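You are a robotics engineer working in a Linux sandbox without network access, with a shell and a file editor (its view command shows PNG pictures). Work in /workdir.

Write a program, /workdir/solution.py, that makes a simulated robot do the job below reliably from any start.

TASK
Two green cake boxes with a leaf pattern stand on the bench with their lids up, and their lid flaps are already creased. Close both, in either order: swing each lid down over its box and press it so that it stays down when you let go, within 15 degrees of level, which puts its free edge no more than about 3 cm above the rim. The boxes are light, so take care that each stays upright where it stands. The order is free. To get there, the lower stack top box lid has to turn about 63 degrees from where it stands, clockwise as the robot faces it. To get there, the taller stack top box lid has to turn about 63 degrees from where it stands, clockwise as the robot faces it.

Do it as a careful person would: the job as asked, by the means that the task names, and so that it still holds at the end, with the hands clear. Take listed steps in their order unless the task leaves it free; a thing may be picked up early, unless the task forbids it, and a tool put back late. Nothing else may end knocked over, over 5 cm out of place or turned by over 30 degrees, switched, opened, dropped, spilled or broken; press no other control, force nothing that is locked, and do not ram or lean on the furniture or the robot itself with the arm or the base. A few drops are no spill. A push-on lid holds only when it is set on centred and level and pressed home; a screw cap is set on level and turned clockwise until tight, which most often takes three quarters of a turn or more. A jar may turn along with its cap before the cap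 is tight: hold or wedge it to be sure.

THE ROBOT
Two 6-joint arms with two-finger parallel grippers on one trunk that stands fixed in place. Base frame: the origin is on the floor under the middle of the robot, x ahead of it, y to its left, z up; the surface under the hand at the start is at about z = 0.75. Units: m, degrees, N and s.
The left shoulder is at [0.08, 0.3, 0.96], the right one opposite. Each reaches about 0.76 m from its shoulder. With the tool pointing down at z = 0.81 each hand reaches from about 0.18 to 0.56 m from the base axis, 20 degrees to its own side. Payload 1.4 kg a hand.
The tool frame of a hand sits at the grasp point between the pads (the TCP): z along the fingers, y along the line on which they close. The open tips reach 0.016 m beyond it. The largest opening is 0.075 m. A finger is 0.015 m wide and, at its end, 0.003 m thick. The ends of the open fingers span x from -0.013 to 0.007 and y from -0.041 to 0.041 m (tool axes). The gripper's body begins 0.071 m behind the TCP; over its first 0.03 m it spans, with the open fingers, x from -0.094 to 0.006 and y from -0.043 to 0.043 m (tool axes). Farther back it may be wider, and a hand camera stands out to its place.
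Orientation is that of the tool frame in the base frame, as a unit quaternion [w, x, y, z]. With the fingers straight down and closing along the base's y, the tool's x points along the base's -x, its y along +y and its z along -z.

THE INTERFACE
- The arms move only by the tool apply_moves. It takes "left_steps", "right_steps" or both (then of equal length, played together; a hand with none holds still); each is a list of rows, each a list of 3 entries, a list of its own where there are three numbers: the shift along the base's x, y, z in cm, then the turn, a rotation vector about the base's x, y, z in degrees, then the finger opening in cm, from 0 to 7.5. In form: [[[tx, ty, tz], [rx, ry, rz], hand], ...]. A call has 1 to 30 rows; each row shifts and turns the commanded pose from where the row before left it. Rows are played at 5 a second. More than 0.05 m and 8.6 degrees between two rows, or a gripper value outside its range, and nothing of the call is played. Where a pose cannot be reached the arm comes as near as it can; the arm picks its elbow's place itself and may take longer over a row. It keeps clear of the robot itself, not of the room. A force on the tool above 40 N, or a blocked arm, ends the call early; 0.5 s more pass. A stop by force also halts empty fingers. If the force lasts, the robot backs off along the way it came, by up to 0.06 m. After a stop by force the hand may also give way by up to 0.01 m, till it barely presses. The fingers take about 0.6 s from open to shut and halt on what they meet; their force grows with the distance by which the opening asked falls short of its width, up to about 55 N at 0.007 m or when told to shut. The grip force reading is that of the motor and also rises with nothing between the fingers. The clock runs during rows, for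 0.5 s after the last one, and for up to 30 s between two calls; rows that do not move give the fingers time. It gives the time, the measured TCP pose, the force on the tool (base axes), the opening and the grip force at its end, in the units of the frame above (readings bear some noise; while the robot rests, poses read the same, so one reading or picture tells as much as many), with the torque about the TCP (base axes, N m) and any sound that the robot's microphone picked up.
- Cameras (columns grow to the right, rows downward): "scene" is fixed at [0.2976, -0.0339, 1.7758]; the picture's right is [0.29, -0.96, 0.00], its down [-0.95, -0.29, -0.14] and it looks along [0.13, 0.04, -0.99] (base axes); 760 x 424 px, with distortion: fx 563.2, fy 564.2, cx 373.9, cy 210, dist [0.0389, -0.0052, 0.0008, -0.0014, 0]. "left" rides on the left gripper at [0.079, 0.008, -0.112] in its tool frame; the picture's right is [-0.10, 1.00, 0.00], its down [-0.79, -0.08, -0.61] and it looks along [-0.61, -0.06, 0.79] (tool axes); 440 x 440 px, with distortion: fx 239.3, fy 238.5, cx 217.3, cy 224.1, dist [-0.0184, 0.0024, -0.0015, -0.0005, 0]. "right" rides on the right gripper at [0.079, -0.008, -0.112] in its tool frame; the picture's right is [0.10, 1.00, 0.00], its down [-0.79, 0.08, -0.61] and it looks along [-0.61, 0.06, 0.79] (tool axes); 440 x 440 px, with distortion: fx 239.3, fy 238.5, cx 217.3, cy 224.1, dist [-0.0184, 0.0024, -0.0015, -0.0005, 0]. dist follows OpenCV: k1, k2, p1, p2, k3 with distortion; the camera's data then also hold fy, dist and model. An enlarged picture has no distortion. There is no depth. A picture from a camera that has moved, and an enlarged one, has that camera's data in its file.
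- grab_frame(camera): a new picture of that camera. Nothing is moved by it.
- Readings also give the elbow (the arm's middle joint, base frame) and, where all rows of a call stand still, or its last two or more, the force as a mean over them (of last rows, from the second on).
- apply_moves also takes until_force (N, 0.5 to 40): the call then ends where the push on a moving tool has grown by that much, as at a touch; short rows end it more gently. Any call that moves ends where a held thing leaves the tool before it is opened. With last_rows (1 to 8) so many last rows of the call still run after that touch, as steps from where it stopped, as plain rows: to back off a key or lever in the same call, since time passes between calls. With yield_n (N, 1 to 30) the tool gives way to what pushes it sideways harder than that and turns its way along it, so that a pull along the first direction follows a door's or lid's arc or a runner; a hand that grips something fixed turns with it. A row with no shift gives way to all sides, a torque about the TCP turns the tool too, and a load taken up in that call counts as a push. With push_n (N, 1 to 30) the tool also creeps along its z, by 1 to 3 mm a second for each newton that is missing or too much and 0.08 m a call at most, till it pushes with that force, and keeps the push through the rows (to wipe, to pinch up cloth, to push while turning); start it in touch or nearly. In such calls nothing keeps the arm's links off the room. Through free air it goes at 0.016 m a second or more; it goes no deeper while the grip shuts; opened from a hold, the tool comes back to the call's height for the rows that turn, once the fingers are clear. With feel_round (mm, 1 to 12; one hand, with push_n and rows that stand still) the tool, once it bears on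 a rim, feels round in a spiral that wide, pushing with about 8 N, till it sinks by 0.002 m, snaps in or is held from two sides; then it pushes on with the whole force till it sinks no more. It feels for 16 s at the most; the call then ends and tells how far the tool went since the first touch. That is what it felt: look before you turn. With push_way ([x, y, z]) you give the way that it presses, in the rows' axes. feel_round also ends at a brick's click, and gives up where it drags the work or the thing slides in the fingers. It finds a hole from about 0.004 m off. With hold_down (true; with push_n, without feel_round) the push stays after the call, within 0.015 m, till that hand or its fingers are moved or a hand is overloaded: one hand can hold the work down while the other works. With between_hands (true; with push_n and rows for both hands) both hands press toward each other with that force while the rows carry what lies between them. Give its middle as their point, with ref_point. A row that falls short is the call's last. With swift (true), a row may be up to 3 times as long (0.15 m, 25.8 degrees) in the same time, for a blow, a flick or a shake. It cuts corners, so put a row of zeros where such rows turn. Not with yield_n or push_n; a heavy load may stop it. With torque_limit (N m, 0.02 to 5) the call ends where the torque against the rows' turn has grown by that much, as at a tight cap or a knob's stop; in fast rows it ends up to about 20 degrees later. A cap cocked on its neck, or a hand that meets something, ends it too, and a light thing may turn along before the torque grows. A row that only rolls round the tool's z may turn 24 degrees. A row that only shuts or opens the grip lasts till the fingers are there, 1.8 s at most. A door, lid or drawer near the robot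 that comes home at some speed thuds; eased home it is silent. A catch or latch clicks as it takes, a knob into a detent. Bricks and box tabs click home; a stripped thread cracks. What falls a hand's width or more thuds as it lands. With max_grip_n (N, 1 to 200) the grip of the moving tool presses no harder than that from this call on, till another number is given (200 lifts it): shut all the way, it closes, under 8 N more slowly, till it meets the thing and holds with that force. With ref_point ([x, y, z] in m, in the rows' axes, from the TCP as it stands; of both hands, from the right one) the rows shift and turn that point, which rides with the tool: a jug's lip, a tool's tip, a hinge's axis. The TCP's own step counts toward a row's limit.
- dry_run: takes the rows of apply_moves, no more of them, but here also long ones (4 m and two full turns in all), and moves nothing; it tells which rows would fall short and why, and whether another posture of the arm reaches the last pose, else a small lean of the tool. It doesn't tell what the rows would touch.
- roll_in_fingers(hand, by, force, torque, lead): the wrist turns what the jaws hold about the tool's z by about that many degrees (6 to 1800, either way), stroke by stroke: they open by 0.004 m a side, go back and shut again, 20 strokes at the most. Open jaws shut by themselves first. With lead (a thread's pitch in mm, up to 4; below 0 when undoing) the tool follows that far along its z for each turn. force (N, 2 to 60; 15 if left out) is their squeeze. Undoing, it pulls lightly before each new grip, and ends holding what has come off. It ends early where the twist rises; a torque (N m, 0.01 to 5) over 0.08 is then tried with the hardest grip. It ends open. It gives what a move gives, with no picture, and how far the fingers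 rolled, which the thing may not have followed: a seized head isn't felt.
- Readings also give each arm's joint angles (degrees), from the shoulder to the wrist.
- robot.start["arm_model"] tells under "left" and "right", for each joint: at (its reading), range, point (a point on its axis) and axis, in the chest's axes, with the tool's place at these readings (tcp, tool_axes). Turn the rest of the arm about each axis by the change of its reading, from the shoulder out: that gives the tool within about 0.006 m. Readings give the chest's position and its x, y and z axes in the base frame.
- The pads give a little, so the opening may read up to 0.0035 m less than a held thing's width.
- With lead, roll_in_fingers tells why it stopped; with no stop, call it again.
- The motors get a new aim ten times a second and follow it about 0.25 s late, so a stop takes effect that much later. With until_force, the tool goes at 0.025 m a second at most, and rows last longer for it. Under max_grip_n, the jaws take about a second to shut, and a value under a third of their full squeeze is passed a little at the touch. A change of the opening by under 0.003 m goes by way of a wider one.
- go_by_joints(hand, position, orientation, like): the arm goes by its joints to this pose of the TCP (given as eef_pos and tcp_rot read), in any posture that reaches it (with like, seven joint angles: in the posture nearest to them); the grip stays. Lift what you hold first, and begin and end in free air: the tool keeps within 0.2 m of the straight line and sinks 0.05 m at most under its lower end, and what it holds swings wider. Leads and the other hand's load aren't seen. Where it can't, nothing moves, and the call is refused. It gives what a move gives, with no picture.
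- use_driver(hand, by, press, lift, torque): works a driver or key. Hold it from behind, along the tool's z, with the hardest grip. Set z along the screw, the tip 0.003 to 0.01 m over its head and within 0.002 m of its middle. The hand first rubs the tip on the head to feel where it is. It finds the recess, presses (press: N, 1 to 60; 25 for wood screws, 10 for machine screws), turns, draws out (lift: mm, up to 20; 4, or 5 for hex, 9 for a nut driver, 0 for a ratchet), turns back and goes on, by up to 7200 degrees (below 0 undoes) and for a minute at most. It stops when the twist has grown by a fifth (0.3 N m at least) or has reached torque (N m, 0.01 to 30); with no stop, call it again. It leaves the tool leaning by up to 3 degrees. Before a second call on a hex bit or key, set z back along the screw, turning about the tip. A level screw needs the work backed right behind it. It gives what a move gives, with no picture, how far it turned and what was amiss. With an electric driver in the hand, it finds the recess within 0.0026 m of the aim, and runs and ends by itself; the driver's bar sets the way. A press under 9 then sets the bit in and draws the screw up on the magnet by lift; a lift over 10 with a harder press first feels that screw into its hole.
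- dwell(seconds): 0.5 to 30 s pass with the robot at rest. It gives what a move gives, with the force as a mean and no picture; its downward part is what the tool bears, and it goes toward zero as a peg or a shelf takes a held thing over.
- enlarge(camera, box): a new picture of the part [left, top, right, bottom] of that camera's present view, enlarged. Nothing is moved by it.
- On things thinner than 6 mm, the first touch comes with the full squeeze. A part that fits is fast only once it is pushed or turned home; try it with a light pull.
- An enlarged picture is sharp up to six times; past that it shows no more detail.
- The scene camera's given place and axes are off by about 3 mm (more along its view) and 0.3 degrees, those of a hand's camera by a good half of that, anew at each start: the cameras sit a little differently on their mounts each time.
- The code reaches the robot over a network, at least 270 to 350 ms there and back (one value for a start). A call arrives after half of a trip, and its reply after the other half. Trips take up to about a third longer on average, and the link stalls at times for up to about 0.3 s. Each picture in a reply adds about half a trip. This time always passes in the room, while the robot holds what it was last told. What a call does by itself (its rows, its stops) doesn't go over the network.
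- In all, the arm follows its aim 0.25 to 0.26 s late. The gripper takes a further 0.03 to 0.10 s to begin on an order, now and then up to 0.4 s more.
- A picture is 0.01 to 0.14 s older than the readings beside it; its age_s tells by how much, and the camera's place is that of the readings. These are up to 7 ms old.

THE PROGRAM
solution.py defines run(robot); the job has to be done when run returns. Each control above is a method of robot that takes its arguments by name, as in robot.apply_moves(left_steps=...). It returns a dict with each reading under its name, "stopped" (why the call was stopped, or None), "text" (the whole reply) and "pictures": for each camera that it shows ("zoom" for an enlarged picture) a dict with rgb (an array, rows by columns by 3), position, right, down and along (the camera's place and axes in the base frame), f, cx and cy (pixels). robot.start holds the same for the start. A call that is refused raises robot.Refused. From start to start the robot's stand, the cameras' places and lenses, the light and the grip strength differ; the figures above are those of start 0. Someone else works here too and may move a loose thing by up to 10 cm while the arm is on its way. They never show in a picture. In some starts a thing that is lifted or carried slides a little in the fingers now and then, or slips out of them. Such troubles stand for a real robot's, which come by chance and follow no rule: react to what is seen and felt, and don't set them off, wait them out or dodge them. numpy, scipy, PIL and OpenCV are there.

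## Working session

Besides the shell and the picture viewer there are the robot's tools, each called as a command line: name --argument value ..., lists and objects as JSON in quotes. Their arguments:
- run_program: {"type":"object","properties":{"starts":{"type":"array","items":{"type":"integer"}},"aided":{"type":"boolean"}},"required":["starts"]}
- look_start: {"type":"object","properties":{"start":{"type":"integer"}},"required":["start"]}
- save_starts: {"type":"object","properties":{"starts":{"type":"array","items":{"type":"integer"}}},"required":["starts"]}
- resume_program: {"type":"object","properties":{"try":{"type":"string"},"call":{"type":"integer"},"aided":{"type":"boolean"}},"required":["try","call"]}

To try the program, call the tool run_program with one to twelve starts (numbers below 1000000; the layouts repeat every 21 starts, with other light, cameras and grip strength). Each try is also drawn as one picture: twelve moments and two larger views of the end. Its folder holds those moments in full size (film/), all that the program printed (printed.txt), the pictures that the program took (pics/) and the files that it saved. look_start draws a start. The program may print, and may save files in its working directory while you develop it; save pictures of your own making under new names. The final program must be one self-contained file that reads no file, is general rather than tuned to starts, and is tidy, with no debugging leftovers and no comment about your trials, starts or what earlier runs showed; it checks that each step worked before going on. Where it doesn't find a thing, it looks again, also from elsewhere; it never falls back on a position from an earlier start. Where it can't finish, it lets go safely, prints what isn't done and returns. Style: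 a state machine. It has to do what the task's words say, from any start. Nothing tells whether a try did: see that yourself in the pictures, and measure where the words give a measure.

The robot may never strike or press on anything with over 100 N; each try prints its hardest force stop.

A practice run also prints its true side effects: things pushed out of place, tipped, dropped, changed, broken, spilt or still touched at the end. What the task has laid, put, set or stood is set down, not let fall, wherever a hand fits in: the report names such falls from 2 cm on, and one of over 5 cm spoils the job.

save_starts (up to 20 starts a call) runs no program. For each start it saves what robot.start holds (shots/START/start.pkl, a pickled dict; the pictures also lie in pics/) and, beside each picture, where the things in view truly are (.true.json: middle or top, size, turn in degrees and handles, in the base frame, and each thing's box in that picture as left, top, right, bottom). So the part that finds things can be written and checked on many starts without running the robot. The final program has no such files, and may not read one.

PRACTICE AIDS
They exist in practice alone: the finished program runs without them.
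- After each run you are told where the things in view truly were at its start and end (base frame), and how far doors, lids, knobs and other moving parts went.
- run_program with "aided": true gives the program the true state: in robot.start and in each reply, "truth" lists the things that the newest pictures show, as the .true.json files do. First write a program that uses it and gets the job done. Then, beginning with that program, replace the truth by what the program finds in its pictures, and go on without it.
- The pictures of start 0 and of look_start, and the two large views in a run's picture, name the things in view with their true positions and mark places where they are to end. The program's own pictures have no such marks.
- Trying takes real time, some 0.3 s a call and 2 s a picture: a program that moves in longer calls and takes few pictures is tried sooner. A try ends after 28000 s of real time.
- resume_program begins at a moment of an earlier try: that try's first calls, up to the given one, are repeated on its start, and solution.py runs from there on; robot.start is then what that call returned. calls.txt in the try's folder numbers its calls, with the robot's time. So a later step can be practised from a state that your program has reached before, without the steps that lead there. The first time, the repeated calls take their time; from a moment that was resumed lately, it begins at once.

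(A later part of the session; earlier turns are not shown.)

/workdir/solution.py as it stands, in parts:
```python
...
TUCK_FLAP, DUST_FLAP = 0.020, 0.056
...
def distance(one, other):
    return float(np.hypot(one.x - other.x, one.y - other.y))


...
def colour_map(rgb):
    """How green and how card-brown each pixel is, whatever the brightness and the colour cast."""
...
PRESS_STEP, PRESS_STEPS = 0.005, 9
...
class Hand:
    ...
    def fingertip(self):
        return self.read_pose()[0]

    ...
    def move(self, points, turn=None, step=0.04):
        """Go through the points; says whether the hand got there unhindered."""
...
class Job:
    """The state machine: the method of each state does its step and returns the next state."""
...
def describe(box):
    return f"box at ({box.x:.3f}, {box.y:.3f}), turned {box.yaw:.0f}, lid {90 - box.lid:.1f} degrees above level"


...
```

```bash
cd /workdir && mkdir -p dev && cp solution.py dev/v1.py && wc -l solution.py && cat -n solution.py | sed -n 1,330p
```

```text
534 solution.py
     1	"""Close the lids of two green cake boxes.
     2	
     3	A painted 3-D model of the box is fitted to the pictures, which gives each box's place, turn and
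     4	lid angle. A hand with shut fingers then goes behind an open lid, checks with its own camera that
     5	the lid is still there, pushes it round its hinge and presses it down to its stop, since creased
     6	card springs back. Afterwards the lid is measured again with the hands out of the way.
     7	"""
     8	from collections import namedtuple
     9	from enum import Enum, auto
    10	
    11	import cv2
    12	import numpy as np
    13	from scipy.spatial.transform import Rotation
    14	
    15	# ---------------------------------------------------------------------------------------------
    16	# The box. Its axes, from the middle of its rim: x along the hinge, y toward it, z up (m, degrees).
    17	# ---------------------------------------------------------------------------------------------
    18	
    19	# lid is 0 when upright and 90 when level. z, roll and pitch say how the box seems to stand off the
    20	# bench to a camera that is not quite where it is read to be.
    21	Box = namedtuple("Box", "x y yaw lid z roll pitch", defaults=(0.0, 0.0, 0.0))
    22	
    23	BENCH_Z = 0.75
    24	HALF_LENGTH, HALF_WIDTH, HEIGHT = 0.070, 0.061, 0.068
    25	RIM_Z = BENCH_Z + HEIGHT
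    26	HINGE_Y = 0.064
    27	LID_HALF_LENGTH, LID_WIDTH = 0.067, 0.121
    28	TUCK_FLAP, DUST_FLAP = 0.020, 0.056
    29	LEAF_BANDS = ((0.002, 0.035), (0.0845, 0.1185))
    30	GREEN, BROWN, LEAVES = (255, 0), (0, 255), (10, 230)  # (greenness, brownness)
    31	
    32	
    33	def box_frame(box):
    34	    """The box's axes (as columns) and the middle of its rim, in the base frame."""
    35	    axes = Rotation.from_euler("xyz", [box.roll, box.pitch, box.yaw], degrees=True).as_matrix()
    36	    return axes, np.array([box.x, box.y, RIM_Z + box.z])
    37	
    38	
    39	def box_to_base(box, points):
    40	    axes, origin = box_frame(box)
    41	    return np.asarray(points) @ axes.T + origin
    42	
    43	
    44	def lid_to_box(angle, points):
    45	    """Points given as (along the hinge, away from the hinge, under the lid) in the box's axes."""
    46	    s, c = np.sin(np.radians(angle)), np.cos(np.radians(angle))
    47	    return np.asarray(points) @ np.array([[1, 0, 0], [0, -s, c], [0, -c, -s]]) + [0, HINGE_Y, 0]
    48	
    49	
    50	def box_faces(box):
    51	    """The faces in painting order, each wound anticlockwise from outside, and their outer paints."""
    52	    a, b, w, edge = HALF_LENGTH, HALF_WIDTH, LID_HALF_LENGTH, LID_WIDTH
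    53	
    54	    def strip(near, far, half):
    55	        return [(half, near, 0), (-half, near, 0), (-half, far, 0), (half, far, 0)]
    56	
    57	    dust = np.array([(w, 0.003, 0), (w, edge, 0), (w - 0.004, 0.067, DUST_FLAP), (w - 0.004, 0.056, DUST_FLAP)])
    58	    tuck = [(w, edge, 0), (-w, edge, 0), (-w, edge - 0.002, TUCK_FLAP), (w, edge - 0.002, TUCK_FLAP)]
    59	    flaps = [dust, dust[::-1] * [-1, 1, 1], tuck]
    60	    ring = [(a, b), (-a, b), (-a, -b), (a, -b)]
    61	    tray = [[(*p, -HEIGHT) for p in ring[::-1]]]
    62	    tray += [[(*p, -HEIGHT), (*q, -HEIGHT), (*q, 0), (*p, 0)] for p, q in zip(ring, ring[1:] + ring[:1])]
    63	    top = [strip(0, edge, w)] + [strip(near, far, w - 0.002) for near, far in LEAF_BANDS]
    64	    faces = np.concatenate([lid_to_box(box.lid, flaps), tray, lid_to_box(box.lid, top)])
    65	    return box_to_base(box, faces), [GREEN] * (len(faces) - len(LEAF_BANDS)) + [LEAVES] * len(LEAF_BANDS)
    66	
    67	
    68	def distance(one, other):
    69	    return float(np.hypot(one.x - other.x, one.y - other.y))
    70	
    71	
    72	# ---------------------------------------------------------------------------------------------
    73	# Seeing
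    74	# ---------------------------------------------------------------------------------------------
    75	
    76	SEARCH_X, SEARCH_Y, TILE = (0.30, 0.75), (-0.45, 0.45), 0.09
    77	ALL_YAWS = range(-180, 180, 20)
    78	GOOD_MATCH, HAND_MATCH, CLOSE_MATCH = 0.78, 0.84, 0.91  # from the scene camera, a hand, close up
    79	FIT_STEPS = Box(x=0.001, y=0.001, yaw=0.7, lid=1.0, z=0.001, roll=0.7, pitch=0.7)
    80	ON_BENCH = ("x", "y", "yaw", "lid")
    81	RIGID = ("x", "y", "z", "yaw", "roll", "pitch")
    82	
    83	
    84	def ramp(values, low, high):
    85	    return np.clip((values - low) / (high - low), 0, 1)
    86	
    87	
    88	def colour_map(rgb):
    89	    """How green and how card-brown each pixel is, whatever the brightness and the colour cast."""
    90	    log = np.log(cv2.GaussianBlur(rgb.astype(np.float32), (0, 0), 0.7) + 6)
    91	    over_red, over_blue = log[..., 1] - log[..., 0], log[..., 1] - log[..., 2]
    92	    grey = (np.abs(over_red) < 0.25) & (np.abs(over_blue) < 0.25)
    93	    if grey.any():
    94	        over_red, over_blue = over_red - np.median(over_red[grey]), over_blue - np.median(over_blue[grey])
    95	    green = ramp(over_red, 0.12, 0.30) * ramp(over_blue, -0.10, 0.03)
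    96	    brown = ramp(over_blue, 0.12, 0.26) * ramp(over_red, -0.55, -0.42) * (1 - green)
    97	    return np.dstack([green, brown]).astype(np.float32)
    98	
    99	
   100	class View:
   101	    """A picture as an undistorted colour map of half the size, with its camera."""
   102	
   103	    def __init__(self, picture):
   104	        lens = np.array([[picture["f"], 0, picture["cx"]],
   105	                         [0, picture.get("fy", picture["f"]), picture["cy"]],
   106	                         [0, 0, 1]])
   107	        colours = cv2.undistort(colour_map(picture["rgb"]), lens, np.array(picture.get("dist", np.zeros(5)), float))
   108	        self.colours = cv2.resize(colours, None, fx=0.5, fy=0.5, interpolation=cv2.INTER_AREA)
   109	        self.size = np.array(self.colours.shape[1::-1])
   110	        self.position = np.array(picture["position"])
   111	        halve = np.array([[0.5, 0, -0.25], [0, 0.5, -0.25], [0, 0, 1]])
   112	        self.matrix = halve @ lens @ np.array([picture["right"], picture["down"], picture["along"]])
   113	
   114	    def project(self, points):
   115	        rays = (np.asarray(points) - self.position) @ self.matrix.T
   116	        return rays[..., :2] / np.maximum(rays[..., 2:], 0.005)
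   117	
   118	    def point_at_height(self, pixel, z):
   119	        ray = np.linalg.solve(self.matrix, [*pixel, 1])
   120	        return self.position + ray * (z - self.position[2]) / ray[2]
   121	
   122	    def corners(self, box):
   123	        return self.project(box_faces(box)[0]).reshape(-1, 2)
   124	
   125	    def shows(self, box):
   126	        corners = self.corners(box)
   127	        return np.mean(np.all((corners >= 0) & (corners < self.size), axis=1)) > 0.7
   128	
   129	    def window(self, box, margin):
   130	        corners = self.corners(box)
   131	        return (np.clip(corners.min(0) - margin, 0, self.size).astype(int),
   132	                np.clip(corners.max(0) + margin, 0, self.size).astype(int))
   133	
   134	    def crop(self, low, high):
   135	        return self.colours[low[1]:high[1], low[0]:high[0]]
   136	
   137	    def render(self, box, low, high):
   138	        """The colour map that this box would give in the window from low to high."""
   139	        faces, paints = box_faces(box)
   140	        normals = np.cross(faces[:, 2] - faces[:, 0], faces[:, 3] - faces[:, 1])
   141	        outside = np.sum(normals * (self.position - faces[:, 0]), axis=1) > 0
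   142	        polygons = np.round((self.project(faces) - low) * 32 + 8).astype(np.int32)
   143	        image = np.zeros((*(2 * (high - low))[::-1], 2), np.uint8)
   144	        for i in np.argsort(outside, kind="stable"):
   145	            cv2.fillConvexPoly(image, polygons[i], paints[i] if outside[i] else BROWN, cv2.LINE_8, 4)
   146	        return cv2.resize(image, None, fx=0.5, fy=0.5, interpolation=cv2.INTER_AREA).astype(np.float32) / 255
   147	
   148	
   149	def match(view, box):
   150	    """How well the box explains the picture on it and just around it; 1 is perfect."""
   151	    low, high = view.window(box, 12)
   152	    if min(high - low) < 8:
   153	        return 0.0
   154	    model = view.render(box, low, high)
   155	    shape = (model.max(axis=2) > 0.1).astype(np.uint8)
   156	    if shape.sum() < 0.002 * view.size.prod():
   157	        return 0.0
   158	    rim = max(2, int(0.08 * np.sqrt(shape.sum())))
   159	    near = cv2.dilate(shape, cv2.getStructuringElement(cv2.MORPH_ELLIPSE, (2 * rim + 1, 2 * rim + 1))) > 0
   160	    error = cv2.GaussianBlur(model - view.crop(low, high), (0, 0), rim / 4)
   161	    return float(1 - np.sum(error[near] ** 2) / np.sum(model ** 2))
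   162	
   163	
   164	def fit(view, box, blurs, free=ON_BENCH):
   165	    """Change the free values of the box until it looks like the picture, from blurred to sharp."""
   166	    pose = np.array(box, float)
   167	    unit_steps = np.diag(FIT_STEPS)[[Box._fields.index(name) for name in free]]
   168	    for blur in blurs:
   169	        low, high = view.window(Box(*pose), 4 * blur + 4)
   170	        if min(high - low) < 8:
   171	            break
   172	        seen, skip = view.crop(low, high), max(1, int(blur))
   173	
   174	        def residual(trial):
   175	            error = view.render(Box(*trial), low, high) - seen
   176	            return cv2.GaussianBlur(error, (0, 0), blur)[::skip, ::skip].ravel()
   177	
   178	        steps = unit_steps * max(1, blur / 2) * max(1, 100 / max(high - low))
   179	        error = residual(pose)
   180	        for _ in range(12):
   181	            slopes = np.array([residual(pose + step) - residual(pose - step) for step in steps]) / 2
   182	            normal = slopes @ slopes.T
   183	            normal += (1e-4 * np.trace(normal) + 1e-6) * np.eye(len(free))
   184	            move = -np.linalg.solve(normal, slopes @ error) @ steps
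   185	            trials = [(trial, residual(trial)) for trial in pose + np.outer([0.5, 1, 2.5], move)]
   186	            trial, trial_error = min(trials, key=lambda pair: pair[1] @ pair[1])
   187	            if trial_error @ trial_error >= error @ error:
   188	                break
   189	            pose, error = trial, trial_error
   190	    return Box(*pose.tolist())
   191	
   192	
   193	def guesses_in_tile(view, x, y, yaws):
   194	    """Slide pictures of the box over one tile of the bench; yields (score, box) for each of them."""
   195	    middle = np.array([x, y, RIM_Z])
   196	    pixel = view.project(middle)
   197	    if np.any(pixel < 0) or np.any(pixel >= view.size):
   198	        return
   199	    slide = int(0.7 * TILE * np.linalg.norm(view.project(middle + [0, 0.01, 0]) - pixel) / 0.01) + 1
   200	    if view.crop(*view.window(Box(x, y, 0, 90), 0))[..., 0].mean() < 0.05:
   201	        return
   202	    for yaw in yaws:
   203	        for lid in (25, 55, 85):
   204	            low, high = view.window(Box(x, y, yaw, lid), 1)
   205	            model = view.render(Box(x, y, yaw, lid), low, high)
   206	            first = np.maximum(low - slide, 0)
   207	            overlap = cv2.matchTemplate(view.crop(first, high + slide), model, cv2.TM_CCORR)
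   208	            _, best, _, place = cv2.minMaxLoc(overlap)
   209	            point = view.point_at_height(pixel + first + place - low, RIM_Z)
   210	            yield 2 * best / (np.sum(model ** 2) + 1e-6) - 1, Box(point[0], point[1], yaw, lid)
   211	
   212	
   213	def find_boxes(view, yaws, least_match):
   214	    """The boxes in the picture that are turned about as one of yaws, the best match first."""
   215	    guesses = [guess
   216	               for x in np.arange(SEARCH_X[0] + TILE / 2, SEARCH_X[1], TILE)
   217	               for y in np.arange(SEARCH_Y[0] + TILE / 2, SEARCH_Y[1], TILE)
   218	               for guess in guesses_in_tile(view, x, y, yaws) if guess[0] > 0.2]
   219	    tried, fitted = [], []
   220	    for _, guess in sorted(guesses, reverse=True):
   221	        if len(tried) < 30 and sum(distance(guess, other) < 0.08 for other in tried) < 5:
   222	            tried.append(guess)
   223	            box = fit(view, guess, (3, 1.5))
   224	            if view.shows(box) and -40 < box.lid < 110:
   225	                fitted.append((match(view, box), box))
   226	    boxes = []
   227	    for quality, box in sorted(fitted, reverse=True):
   228	        if quality > least_match and all(distance(box, other) > 0.1 for other in boxes):
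   229	            boxes.append(box)
   230	    return boxes
   231	
   232	
   233	def measure(view, box):
   234	    """The best fit to an enlarged picture from several lid angles, or None."""
   235	    fits = [fit(view, box._replace(lid=box.lid + change), (6, 3, 1.5)) for change in (-14, 0, 14)]
   236	    quality, best = max((match(view, one), one) for one in fits)
   237	    return best if quality > GOOD_MATCH else None
   238	
   239	
   240	def locate_from_hand(view, box, fingertip):
   241	    """Where the box stands for this hand, whose readings are a little off; None if it isn't near.
   242	
   243	    The fit tells where the fingertip is in the box's own axes. The box is then set level such that
   244	    this point falls on the fingertip as it is read.
   245	    """
   246	    fits = []
   247	    for sideways in (0, -0.025, 0.025):
   248	        rough = fit(view, box._replace(y=box.y + sideways), (10, 5), free=("x", "y", "z"))
   249	        fits.append(fit(view, rough, (5, 2), free=RIGID))
   250	    quality, seen = max((match(view, one), one) for one in fits)
   251	    if quality < CLOSE_MATCH or max(abs(seen.roll), abs(seen.pitch)) > 15 or distance(seen, box) > 0.13:
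   252	        return None
   253	    axes, origin = box_frame(seen)
   254	    turned = abs(seen.yaw - box.yaw) > 10
   255	    level = seen._replace(roll=0.0, pitch=0.0, yaw=seen.yaw if turned else box.yaw)
   256	    x, y, z = fingertip - box_frame(level)[0] @ axes.T @ (fingertip - origin)
   257	    return level._replace(x=x, y=y, z=z - RIM_Z) if abs(z - RIM_Z) < 0.04 else None
   258	
   259	
   260	# ---------------------------------------------------------------------------------------------
   261	# Moving
   262	# ---------------------------------------------------------------------------------------------
   263	
   264	FINGERTIP = np.array([0, 0, 0.016])  # in the tool frame
   265	SHOULDER_X, SHOULDER_Y = 0.08, 0.30
   266	TRAVEL_Z = 0.99                      # the fingertips pass well over an upright lid
   267	PARK = (0.34, 0.38, 35)              # ahead, to the hand's own side, tilt: out of the scene camera's way
   268	LOOKOUT = (0.36, 0.17, 10)           # the same, for a view of the bench by the hand's camera
   269	STAND_OFF_ANGLE, STAND_OFF_RADIUS = 22, 0.10
   270	PRESS_ANGLE, PRESS_RADIUS = 88, 0.088
   271	PRESS_STEP, PRESS_STEPS = 0.005, 9
   272	
   273	# tilt of the fingers from the vertical, their swivel toward the arm's own heading, and how far the
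   274	# touch is moved along the hinge toward the robot: each one reaches farther than the one before
   275	REACH_OPTIONS = ((35, 0, 0), (45, 0, 0), (55, 0, 0), (55, 0, 0.035), (55, 20, 0.035), (55, 35, 0.045))
   276	
   277	Stroke = namedtuple("Stroke", "hand turn along")
   278	
   279	
   280	def tool_turn(tilt, heading=0.0):
   281	    """Fingers down, then tilted forward by tilt and swung round the vertical by heading."""
   282	    return Rotation.from_euler("yz", [180 - tilt, heading], degrees=True)
   283	
   284	
   285	def lid_arc(box, along):
   286	    """Fingertip places from behind the lid round its hinge to nearly level.
   287	
   288	    The arc draws in toward the hinge, so that the rubbing holds the light box against the push.
   289	    """
   290	    first = min(box.lid, PRESS_ANGLE) - STAND_OFF_ANGLE
   291	    count = int(np.ceil((PRESS_ANGLE - first) / 6)) + 1
   292	    angles, radii = np.linspace(first, PRESS_ANGLE, count), np.linspace(STAND_OFF_RADIUS, PRESS_RADIUS, count)
   293	    return box_to_base(box, [lid_to_box(angle, (along, radius, 0)) for angle, radius in zip(angles, radii)])
   294	
   295	
   296	def overhead(point):
   297	    return np.array([point[0], point[1], max(point[2], TRAVEL_Z)])
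   298	
   299	
   300	class Hand:
   301	    """One arm, steered by the tip of its shut fingers."""
   302	
   303	    def __init__(self, robot, side):
   304	        self.robot, self.side = robot, side
   305	        self.sign = 1 if side == "left" else -1
   306	        self.reading = robot.start
   307	        self.aim, self.turn = self.read_pose()
   308	
   309	    def read_pose(self):
   310	        w, x, y, z = self.reading[self.side + "_tcp_rot"]
   311	        turn = Rotation.from_quat([x, y, z, w])
   312	        return np.array(self.reading[self.side + "_eef_pos"]) + turn.apply(FINGERTIP), turn
   313	
   314	    @property
   315	    def fingertip(self):
   316	        return self.read_pose()[0]
   317	
   318	    def rows(self, points, turn, step, turn_step):
   319	        """Rows through the points; the change to the new turn is made on the last leg."""
   320	        rows, tcp = [], self.aim - self.turn.apply(FINGERTIP)
   321	        for i, point in enumerate(points):
   322	            leg_turn = turn if i == len(points) - 1 else self.turn
   323	            shift = point - leg_turn.apply(FINGERTIP) - tcp
   324	            spin = (leg_turn * self.turn.inv()).as_rotvec(degrees=True)
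   325	            count = int(np.ceil(max(np.linalg.norm(shift) / step, np.linalg.norm(spin) / turn_step, 1)))
   326	            rows += [[(100 * shift / count).tolist(), (spin / count).tolist(), 0.0]] * count
   327	            tcp = tcp + shift
   328	        return rows
   329	
   330	    def reaches(self, points, turn):
```

```bash
cd /workdir && cat -n solution.py | sed -n 330,800p; ls runs runs/007_start100
```

```text
   330	    def reaches(self, points, turn):
   331	        rows = self.rows(points[:1], turn, np.inf, np.inf)
   332	        rows += [[(100 * shift).tolist(), [0, 0, 0], 0.0] for shift in np.diff(points, axis=0)]
   333	        return "fall short" not in self.robot.dry_run(**{self.side + "_steps": rows})["text"]
   334	
   335	    def move(self, points, turn=None, step=0.04):
   336	        """Go through the points; says whether the hand got there unhindered."""
   337	        turn = self.turn if turn is None else turn
   338	        rows = self.rows(points, turn, step, 7)
   339	        for first in range(0, len(rows), 30):
   340	            self.reading = self.robot.apply_moves(**{self.side + "_steps": rows[first:first + 30]})
   341	            if self.reading["stopped"]:
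   342	                break
   343	        if self.reading["stopped"] or np.linalg.norm(self.fingertip - points[-1]) > 0.04:
   344	            self.aim, self.turn = self.read_pose()
   345	            return False
   346	        self.aim, self.turn = np.array(points[-1]), turn
   347	        return True
   348	
   349	    def travel(self, point, turn):
   350	        """Rise straight up, then cross over everything on the bench."""
   351	        if self.aim[2] < TRAVEL_Z - 0.01 and not self.move([overhead(self.aim)], step=0.025):
   352	            return False
   353	        return self.move([overhead(point)], turn)
   354	
   355	    def go_to(self, station):
   356	        ahead, aside, tilt = station
   357	        point = np.array([ahead, self.sign * aside, TRAVEL_Z])
   358	        return np.linalg.norm(self.aim - point) < 0.005 or self.travel(point, tool_turn(tilt))
   359	
   360	    def view(self):
   361	        return View(self.robot.grab_frame(camera=self.side)["pictures"][self.side])
   362	
   363	    def plan(self, box):
   364	        """The most upright way for this hand to push the lid, or None if it is out of reach."""
   365	        hinge_heading = (box.yaw + 90) % 180 - 90
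   366	        arm_heading = np.degrees(np.arctan2(box.y - self.sign * SHOULDER_Y, box.x - SHOULDER_X))
   367	        for tilt, swivel, nearer in REACH_OPTIONS:
   368	            turn = tool_turn(tilt, hinge_heading + np.clip(arm_heading - hinge_heading, -swivel, swivel))
   369	            along = -nearer * np.sign(np.cos(np.radians(box.yaw)))
   370	            arc = lid_arc(box, along)
   371	            path = np.array([overhead(arc[0]), arc[0], arc[len(arc) // 2], arc[-1] - [0, 0, 0.03]])
   372	            if self.reaches(path + [0.015, 0, 0], turn):
   373	                return Stroke(self, turn, along)
   374	        return None
   375	
   376	
   377	# ---------------------------------------------------------------------------------------------
   378	# The job
   379	# ---------------------------------------------------------------------------------------------
   380	
   381	BOX_COUNT = 2
   382	SHUT_ANGLE = 78        # 15 degrees from level is 75; the rest is for the error of measuring
   383	SAME_BOX = 0.12        # two boxes cannot stand nearer to each other than this
   384	MOVED = 0.025
   385	TRIES_PER_BOX, TRIES_IN_ALL = 5, 12
   386	
   387	
   388	class State(Enum):
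   389	    SURVEY = auto()
   390	    CHOOSE = auto()
   391	    APPROACH = auto()
   392	    CHECK = auto()
   393	    SWING = auto()
   394	    PRESS = auto()
   395	    FINISH = auto()
   396	    END = auto()
   397	
   398	
   399	class Job:
   400	    """The state machine: the method of each state does its step and returns the next state."""
   401	
   402	    def __init__(self, robot):
   403	        self.robot = robot
   404	        self.hands = [Hand(robot, "left"), Hand(robot, "right")]
   405	        self.boxes = []        # as of the last survey
   406	        self.tries = []        # where a box stood at each approach
   407	        self.target = None
   408	        self.stroke = None
   409	        self.unseen_at = None  # where a hand's camera last failed to find its lid
   410	
   411	    def run(self):
   412	        steps = {State.SURVEY: self.survey, State.CHOOSE: self.choose, State.APPROACH: self.approach,
   413	                 State.CHECK: self.check, State.SWING: self.swing, State.PRESS: self.press,
   414	                 State.FINISH: self.finish}
   415	        state = State.SURVEY
   416	        while state is not State.END:
   417	            try:
   418	                state = steps[state]()
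   419	            except self.robot.Refused as refusal:
   420	                print(f"Not done: a call was refused in {state.name}: {refusal}")
   421	                state = State.END if state is State.FINISH else State.FINISH
   422	
   423	    def park(self):
   424	        """Both hands clear of the boxes; a hand that is hindered tries once more."""
   425	        return all([hand.go_to(PARK) or hand.go_to(PARK) for hand in self.hands])
   426	
   427	    def look_from_above(self, yaws):
   428	        view = View(self.robot.grab_frame(camera="scene")["pictures"]["scene"])
   429	        boxes = []
   430	        for box in find_boxes(view, yaws, GOOD_MATCH):
   431	            low, high = view.window(box, 8)
   432	            zoom = self.robot.enlarge(camera="scene", box=(2 * np.r_[low, high]).tolist())
   433	            boxes.append(measure(View(zoom["pictures"]["zoom"]), box))
   434	        return [box for box in boxes if box]
   435	
   436	    def look_from_hand(self, hand):
   437	        boxes = find_boxes(hand.view(), ALL_YAWS, HAND_MATCH) if hand.go_to(LOOKOUT) else []
   438	        hand.go_to(PARK)
   439	        return boxes
   440	
   441	    def survey(self):
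   442	        """With the hands out of the way, find both boxes and measure their lids."""
   443	        self.park()
   444	        yaws = ALL_YAWS
   445	        if len(self.boxes) == BOX_COUNT:  # a shut box looks much the same when turned half round
   446	            yaws = sorted({20 * round(box.yaw / 20) + change for box in self.boxes for change in (-40, -20, 0, 20, 40)})
   447	        looks = [lambda: self.look_from_above(yaws),
   448	                 lambda: self.look_from_above(ALL_YAWS),
   449	                 lambda: self.look_from_hand(self.hands[0]),
   450	                 lambda: self.look_from_hand(self.hands[1])]
   451	        found = []
   452	        for look in looks:
   453	            for box in look():
   454	                if len(found) < BOX_COUNT and all(distance(box, other) > SAME_BOX for other in found):
   455	                    found.append(box)
   456	            if len(found) == BOX_COUNT:
   457	                break
   458	        self.boxes = sorted(found, key=lambda box: -box.y)
   459	        print("Seen:", "; ".join(describe(box) for box in self.boxes) or "no box")
   460	        return State.CHOOSE
   461	
   462	    def may_try(self, box):
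   463	        on_this_box = sum(distance(box, earlier) < SAME_BOX for earlier in self.tries)
   464	        return on_this_box < TRIES_PER_BOX and len(self.tries) < TRIES_IN_ALL
   465	
   466	    def choose(self):
   467	        """The next box whose lid is still up."""
   468	        self.stroke = None
   469	        self.target = next((box for box in self.boxes if box.lid < SHUT_ANGLE and self.may_try(box)), None)
   470	        return State.APPROACH if self.target else State.FINISH
   471	
   472	    def approach(self):
   473	        """Bring the fingertip of the nearer hand that reaches to a place just behind the lid."""
   474	        box = self.target
   475	        self.tries.append(box)
   476	        hands = [self.stroke.hand] if self.stroke else sorted(self.hands, key=lambda hand: -hand.sign * (box.y + 0.02))
   477	        self.stroke = next(filter(None, (hand.plan(box) for hand in hands)), None)
   478	        if not self.stroke:
   479	            print("Out of reach:", describe(box))
   480	            return State.SURVEY
   481	        hand, turn, along = self.stroke
   482	        stand_off = lid_arc(box, along)[0]
   483	        arrived = hand.travel(stand_off, turn) and hand.move([stand_off], step=0.02)
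   484	        return State.CHECK if arrived else State.SURVEY
   485	
   486	    def check(self):
   487	        """A last look before the touch, as the box may have been moved meanwhile."""
   488	        hand, box = self.stroke.hand, self.target
   489	        seen = locate_from_hand(hand.view(), box, hand.fingertip)
   490	        if not seen:
   491	            if self.unseen_at and distance(box, self.unseen_at) < 0.01:
   492	                return State.SWING  # a fresh survey has shown the box in this very place again
   493	            print("The lid is not in front of the hand; looking again.")
   494	            self.unseen_at = box
   495	            return State.SURVEY
   496	        self.target = seen
   497	        if distance(seen, box) < MOVED and seen.yaw == box.yaw:
   498	            return State.SWING
   499	        print("Not where it was seen before:", describe(seen))
   500	        return State.APPROACH if self.may_try(seen) else State.SURVEY
   501	
   502	    def swing(self):
   503	        """Push the lid round its hinge until it is nearly level."""
   504	        swung = self.stroke.hand.move(lid_arc(self.target, self.stroke.along), step=0.015)
   505	        return State.PRESS if swung else State.SURVEY
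   506	
   507	    def press(self):
   508	        """Press down in small steps until the lid yields no more; pressing on would drag the box."""
   509	        hand = self.stroke.hand
   510	        for _ in range(PRESS_STEPS):
   511	            height = hand.fingertip[2]
   512	            if not hand.move([hand.aim - [0, 0, PRESS_STEP]]) or height - hand.fingertip[2] < 0.3 * PRESS_STEP:
   513	                break
   514	        else:
   515	            print("The lid's stop was not felt.")
   516	        return State.SURVEY
   517	
   518	    def finish(self):
   519	        """Leave the hands clear and say how things stand."""
   520	        if not self.park():
   521	            print("Not done: a hand could not be drawn back.")
   522	        if len(self.boxes) < BOX_COUNT:
   523	            print(f"Not done: only {len(self.boxes)} of {BOX_COUNT} boxes found.")
   524	        for box in self.boxes:
   525	            print("Shut:" if box.lid >= SHUT_ANGLE else "Not done, the lid is still up:", describe(box))
   526	        return State.END
   527	
   528	
   529	def describe(box):
   530	    return f"box at ({box.x:.3f}, {box.y:.3f}), turned {box.yaw:.0f}, lid {90 - box.lid:.1f} degrees above level"
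   531	
   532	
   533	def run(robot):
   534	    Job(robot).run()
runs:
003_start5
004_start0
005_start1
005_start12
005_start13
005_start5
006_start10
006_start11
006_start17
006_start21
006_start4
006_start8
007_start100
007_start101
007_start102

runs/007_start100:
calls.txt
film
film.png
pics
printed.txt
solution.py
```

View /workdir/runs/007_start100/film.png

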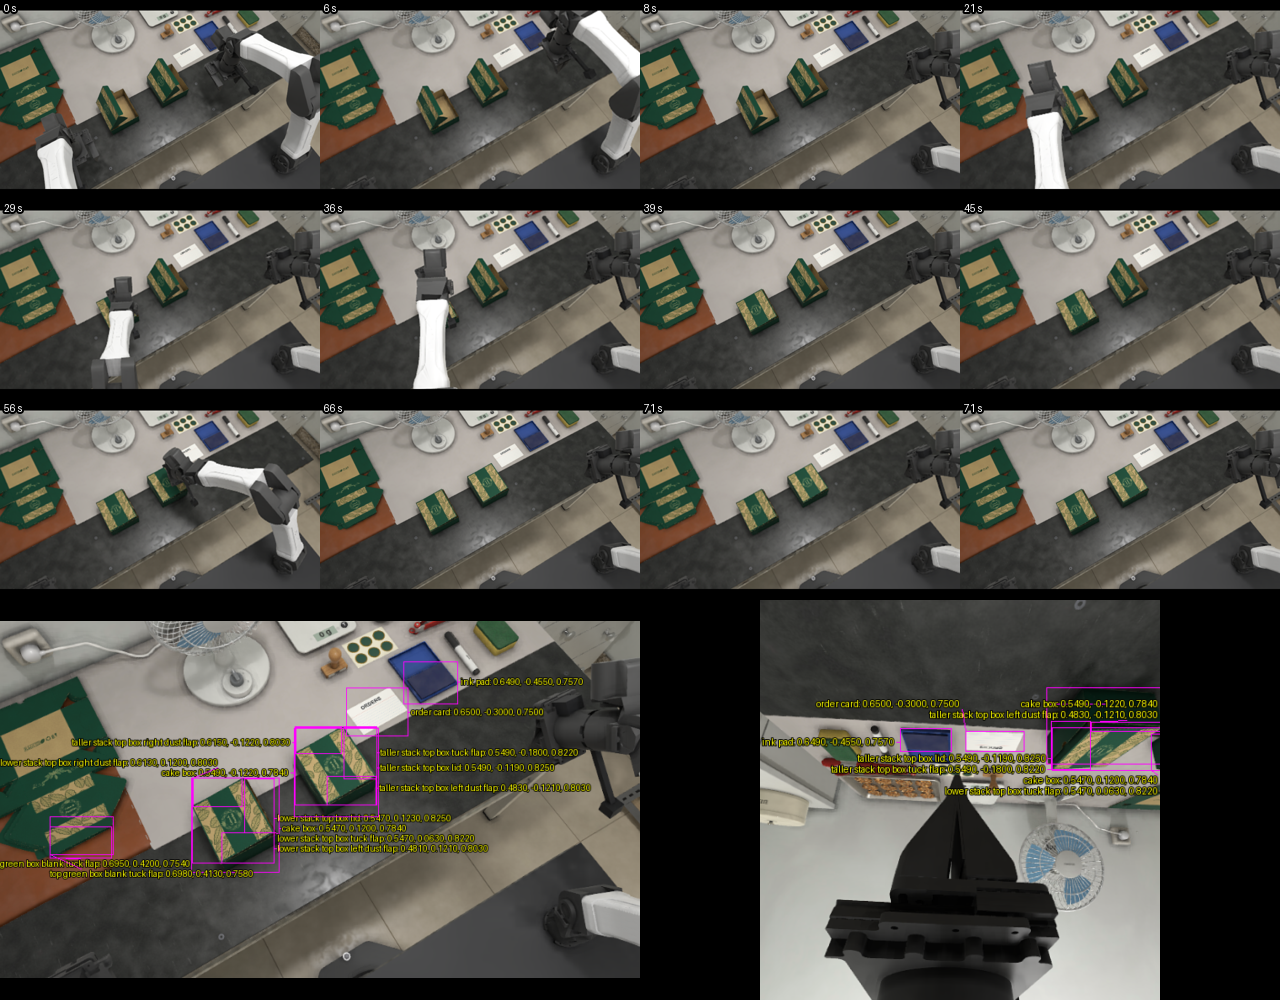

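```bash
cd /workdir && cat runs/007_start100/printed.txt; cat runs/007_start100/calls.txt | cut -c1-150
```

```text
Seen: box at (0.556, 0.118), turned 0, lid 62.6 degrees above level; box at (0.558, -0.122), turned 0, lid 62.6 degrees above level
Seen: box at (0.554, 0.119), turned -0, lid 7.1 degrees above level; box at (0.558, -0.122), turned 0, lid 62.6 degrees above level
Seen: box at (0.554, 0.119), turned -0, lid 7.3 degrees above level; box at (0.557, -0.123), turned -0, lid 7.5 degrees above level
Shut: box at (0.554, 0.119), turned -0, lid 7.3 degrees above level
Shut: box at (0.557, -0.123), turned -0, lid 7.5 degrees above level
1 1.8 s apply_moves
2 4.0 s apply_moves
3 6.0 s apply_moves
4 7.9 s apply_moves
5 8.2 s grab_frame
6 15.1 s enlarge
7 16.7 s enlarge
8 18.4 s dry_run
9 21.0 s apply_moves
10 22.7 s apply_moves
11 23.1 s grab_frame
12 28.5 s apply_moves
13 29.6 s apply_moves
14 30.6 s apply_moves
15 31.8 s apply_moves
16 33.0 s apply_moves
17 35.5 s apply_moves
18 38.4 s apply_moves
19 38.8 s grab_frame
20 41.9 s enlarge
21 43.4 s enlarge
22 45.2 s dry_run
23 48.2 s apply_moves
24 49.9 s apply_moves
25 50.3 s grab_frame
26 55.8 s apply_moves
27 56.9 s apply_moves
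28 58.0 s apply_moves
29 59.1 s apply_moves
30 60.2 s apply_moves
31 62.7 s apply_moves
32 65.2 s apply_moves
33 65.7 s grab_frame
34 69.5 s enlarge
35 70.9 s enlarge
```

```bash
cd /workdir && python - <<'EOF'
s = open('solution.py').read()
def rep(a, b):
    global s
    assert s.count(a) == 1, (s.count(a), a)
    s = s.replace(a, b)

rep('''    dust = np.array([(w, 0.003, 0), (w, edge, 0), (w - 0.004, 0.067, DUST_FLAP), (w - 0.004, 0.056, DUST_FLAP)])
''', '''    inset = w - 0.004
    dust = np.array([(w, 0.003, 0), (w, edge, 0), (inset, 0.067, DUST_FLAP), (inset, 0.056, DUST_FLAP)])
''')
rep('''        colours = cv2.undistort(colour_map(picture["rgb"]), lens, np.array(picture.get("dist", np.zeros(5)), float))
''', '''        distortion = np.array(picture.get("dist", np.zeros(5)), float)
        colours = cv2.undistort(colour_map(picture["rgb"]), lens, distortion)
''')
rep('''            yaws = sorted({20 * round(box.yaw / 20) + change for box in self.boxes for change in (-40, -20, 0, 20, 40)})
''', '''            known = {20 * round(box.yaw / 20) for box in self.boxes}
            yaws = sorted({yaw + change for yaw in known for change in (-40, -20, 0, 20, 40)})
''')
rep('''        hands = [self.stroke.hand] if self.stroke else sorted(self.hands, key=lambda hand: -hand.sign * (box.y + 0.02))
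''', '''        nearer_first = sorted(self.hands, key=lambda hand: -hand.sign * (box.y + 0.02))
        hands = [self.stroke.hand] if self.stroke else nearer_first
''')
rep('''            if not hand.move([hand.aim - [0, 0, PRESS_STEP]]) or height - hand.fingertip[2] < 0.3 * PRESS_STEP:
                break
''', '''            unhindered = hand.move([hand.aim - [0, 0, PRESS_STEP]])
            if not unhindered or height - hand.fingertip[2] < 0.3 * PRESS_STEP:
                break
''')
rep('''    return f"box at ({box.x:.3f}, {box.y:.3f}), turned {box.yaw:.0f}, lid {90 - box.lid:.1f} degrees above level"
''', '''    return (f"box at ({box.x:.3f}, {box.y:.3f}), turned {round(box.yaw)} degrees, "
            f"lid {90 - box.lid:.1f} degrees above level")
''')
open('solution.py', 'w').write(s)
EOF
awk 'length > 110 {print FILENAME": "FNR": "length}' solution.py; python -c "import ast;ast.parse(open('/workdir/solution.py').read())"; cp solution.py dev/v2.py
cat > dev/faults_tail.py <<'EOF'


# ------------------------------------------------------------------ development only: false beliefs
def run(robot):
    import zlib
    seed = zlib.crc32(np.round(np.array(robot.start["left_eef_pos"]) * 1e4).astype(int).tobytes())
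    rng = np.random.default_rng(seed)
    job = Job(robot)
    true_choose, done = job.choose, []

    def choose():
        state = true_choose()
        box = job.target
        if box and all(distance(box, other) > 0.12 for other in done):
            done.append(box)
            way, far = rng.uniform(0, 2 * np.pi), rng.uniform(0.03, 0.10)
            job.target = box._replace(x=box.x + far * np.cos(way), y=box.y + far * np.sin(way),
                                      yaw=box.yaw + rng.choice([0, 0, rng.uniform(-25, 25)]))
            print("FALSE BELIEF", describe(job.target), "instead of", describe(box))
        return state
    job.choose = choose
    job.run()
EOF
cat dev/v2.py dev/faults_tail.py > solution.py
```

```text
(no output)
```

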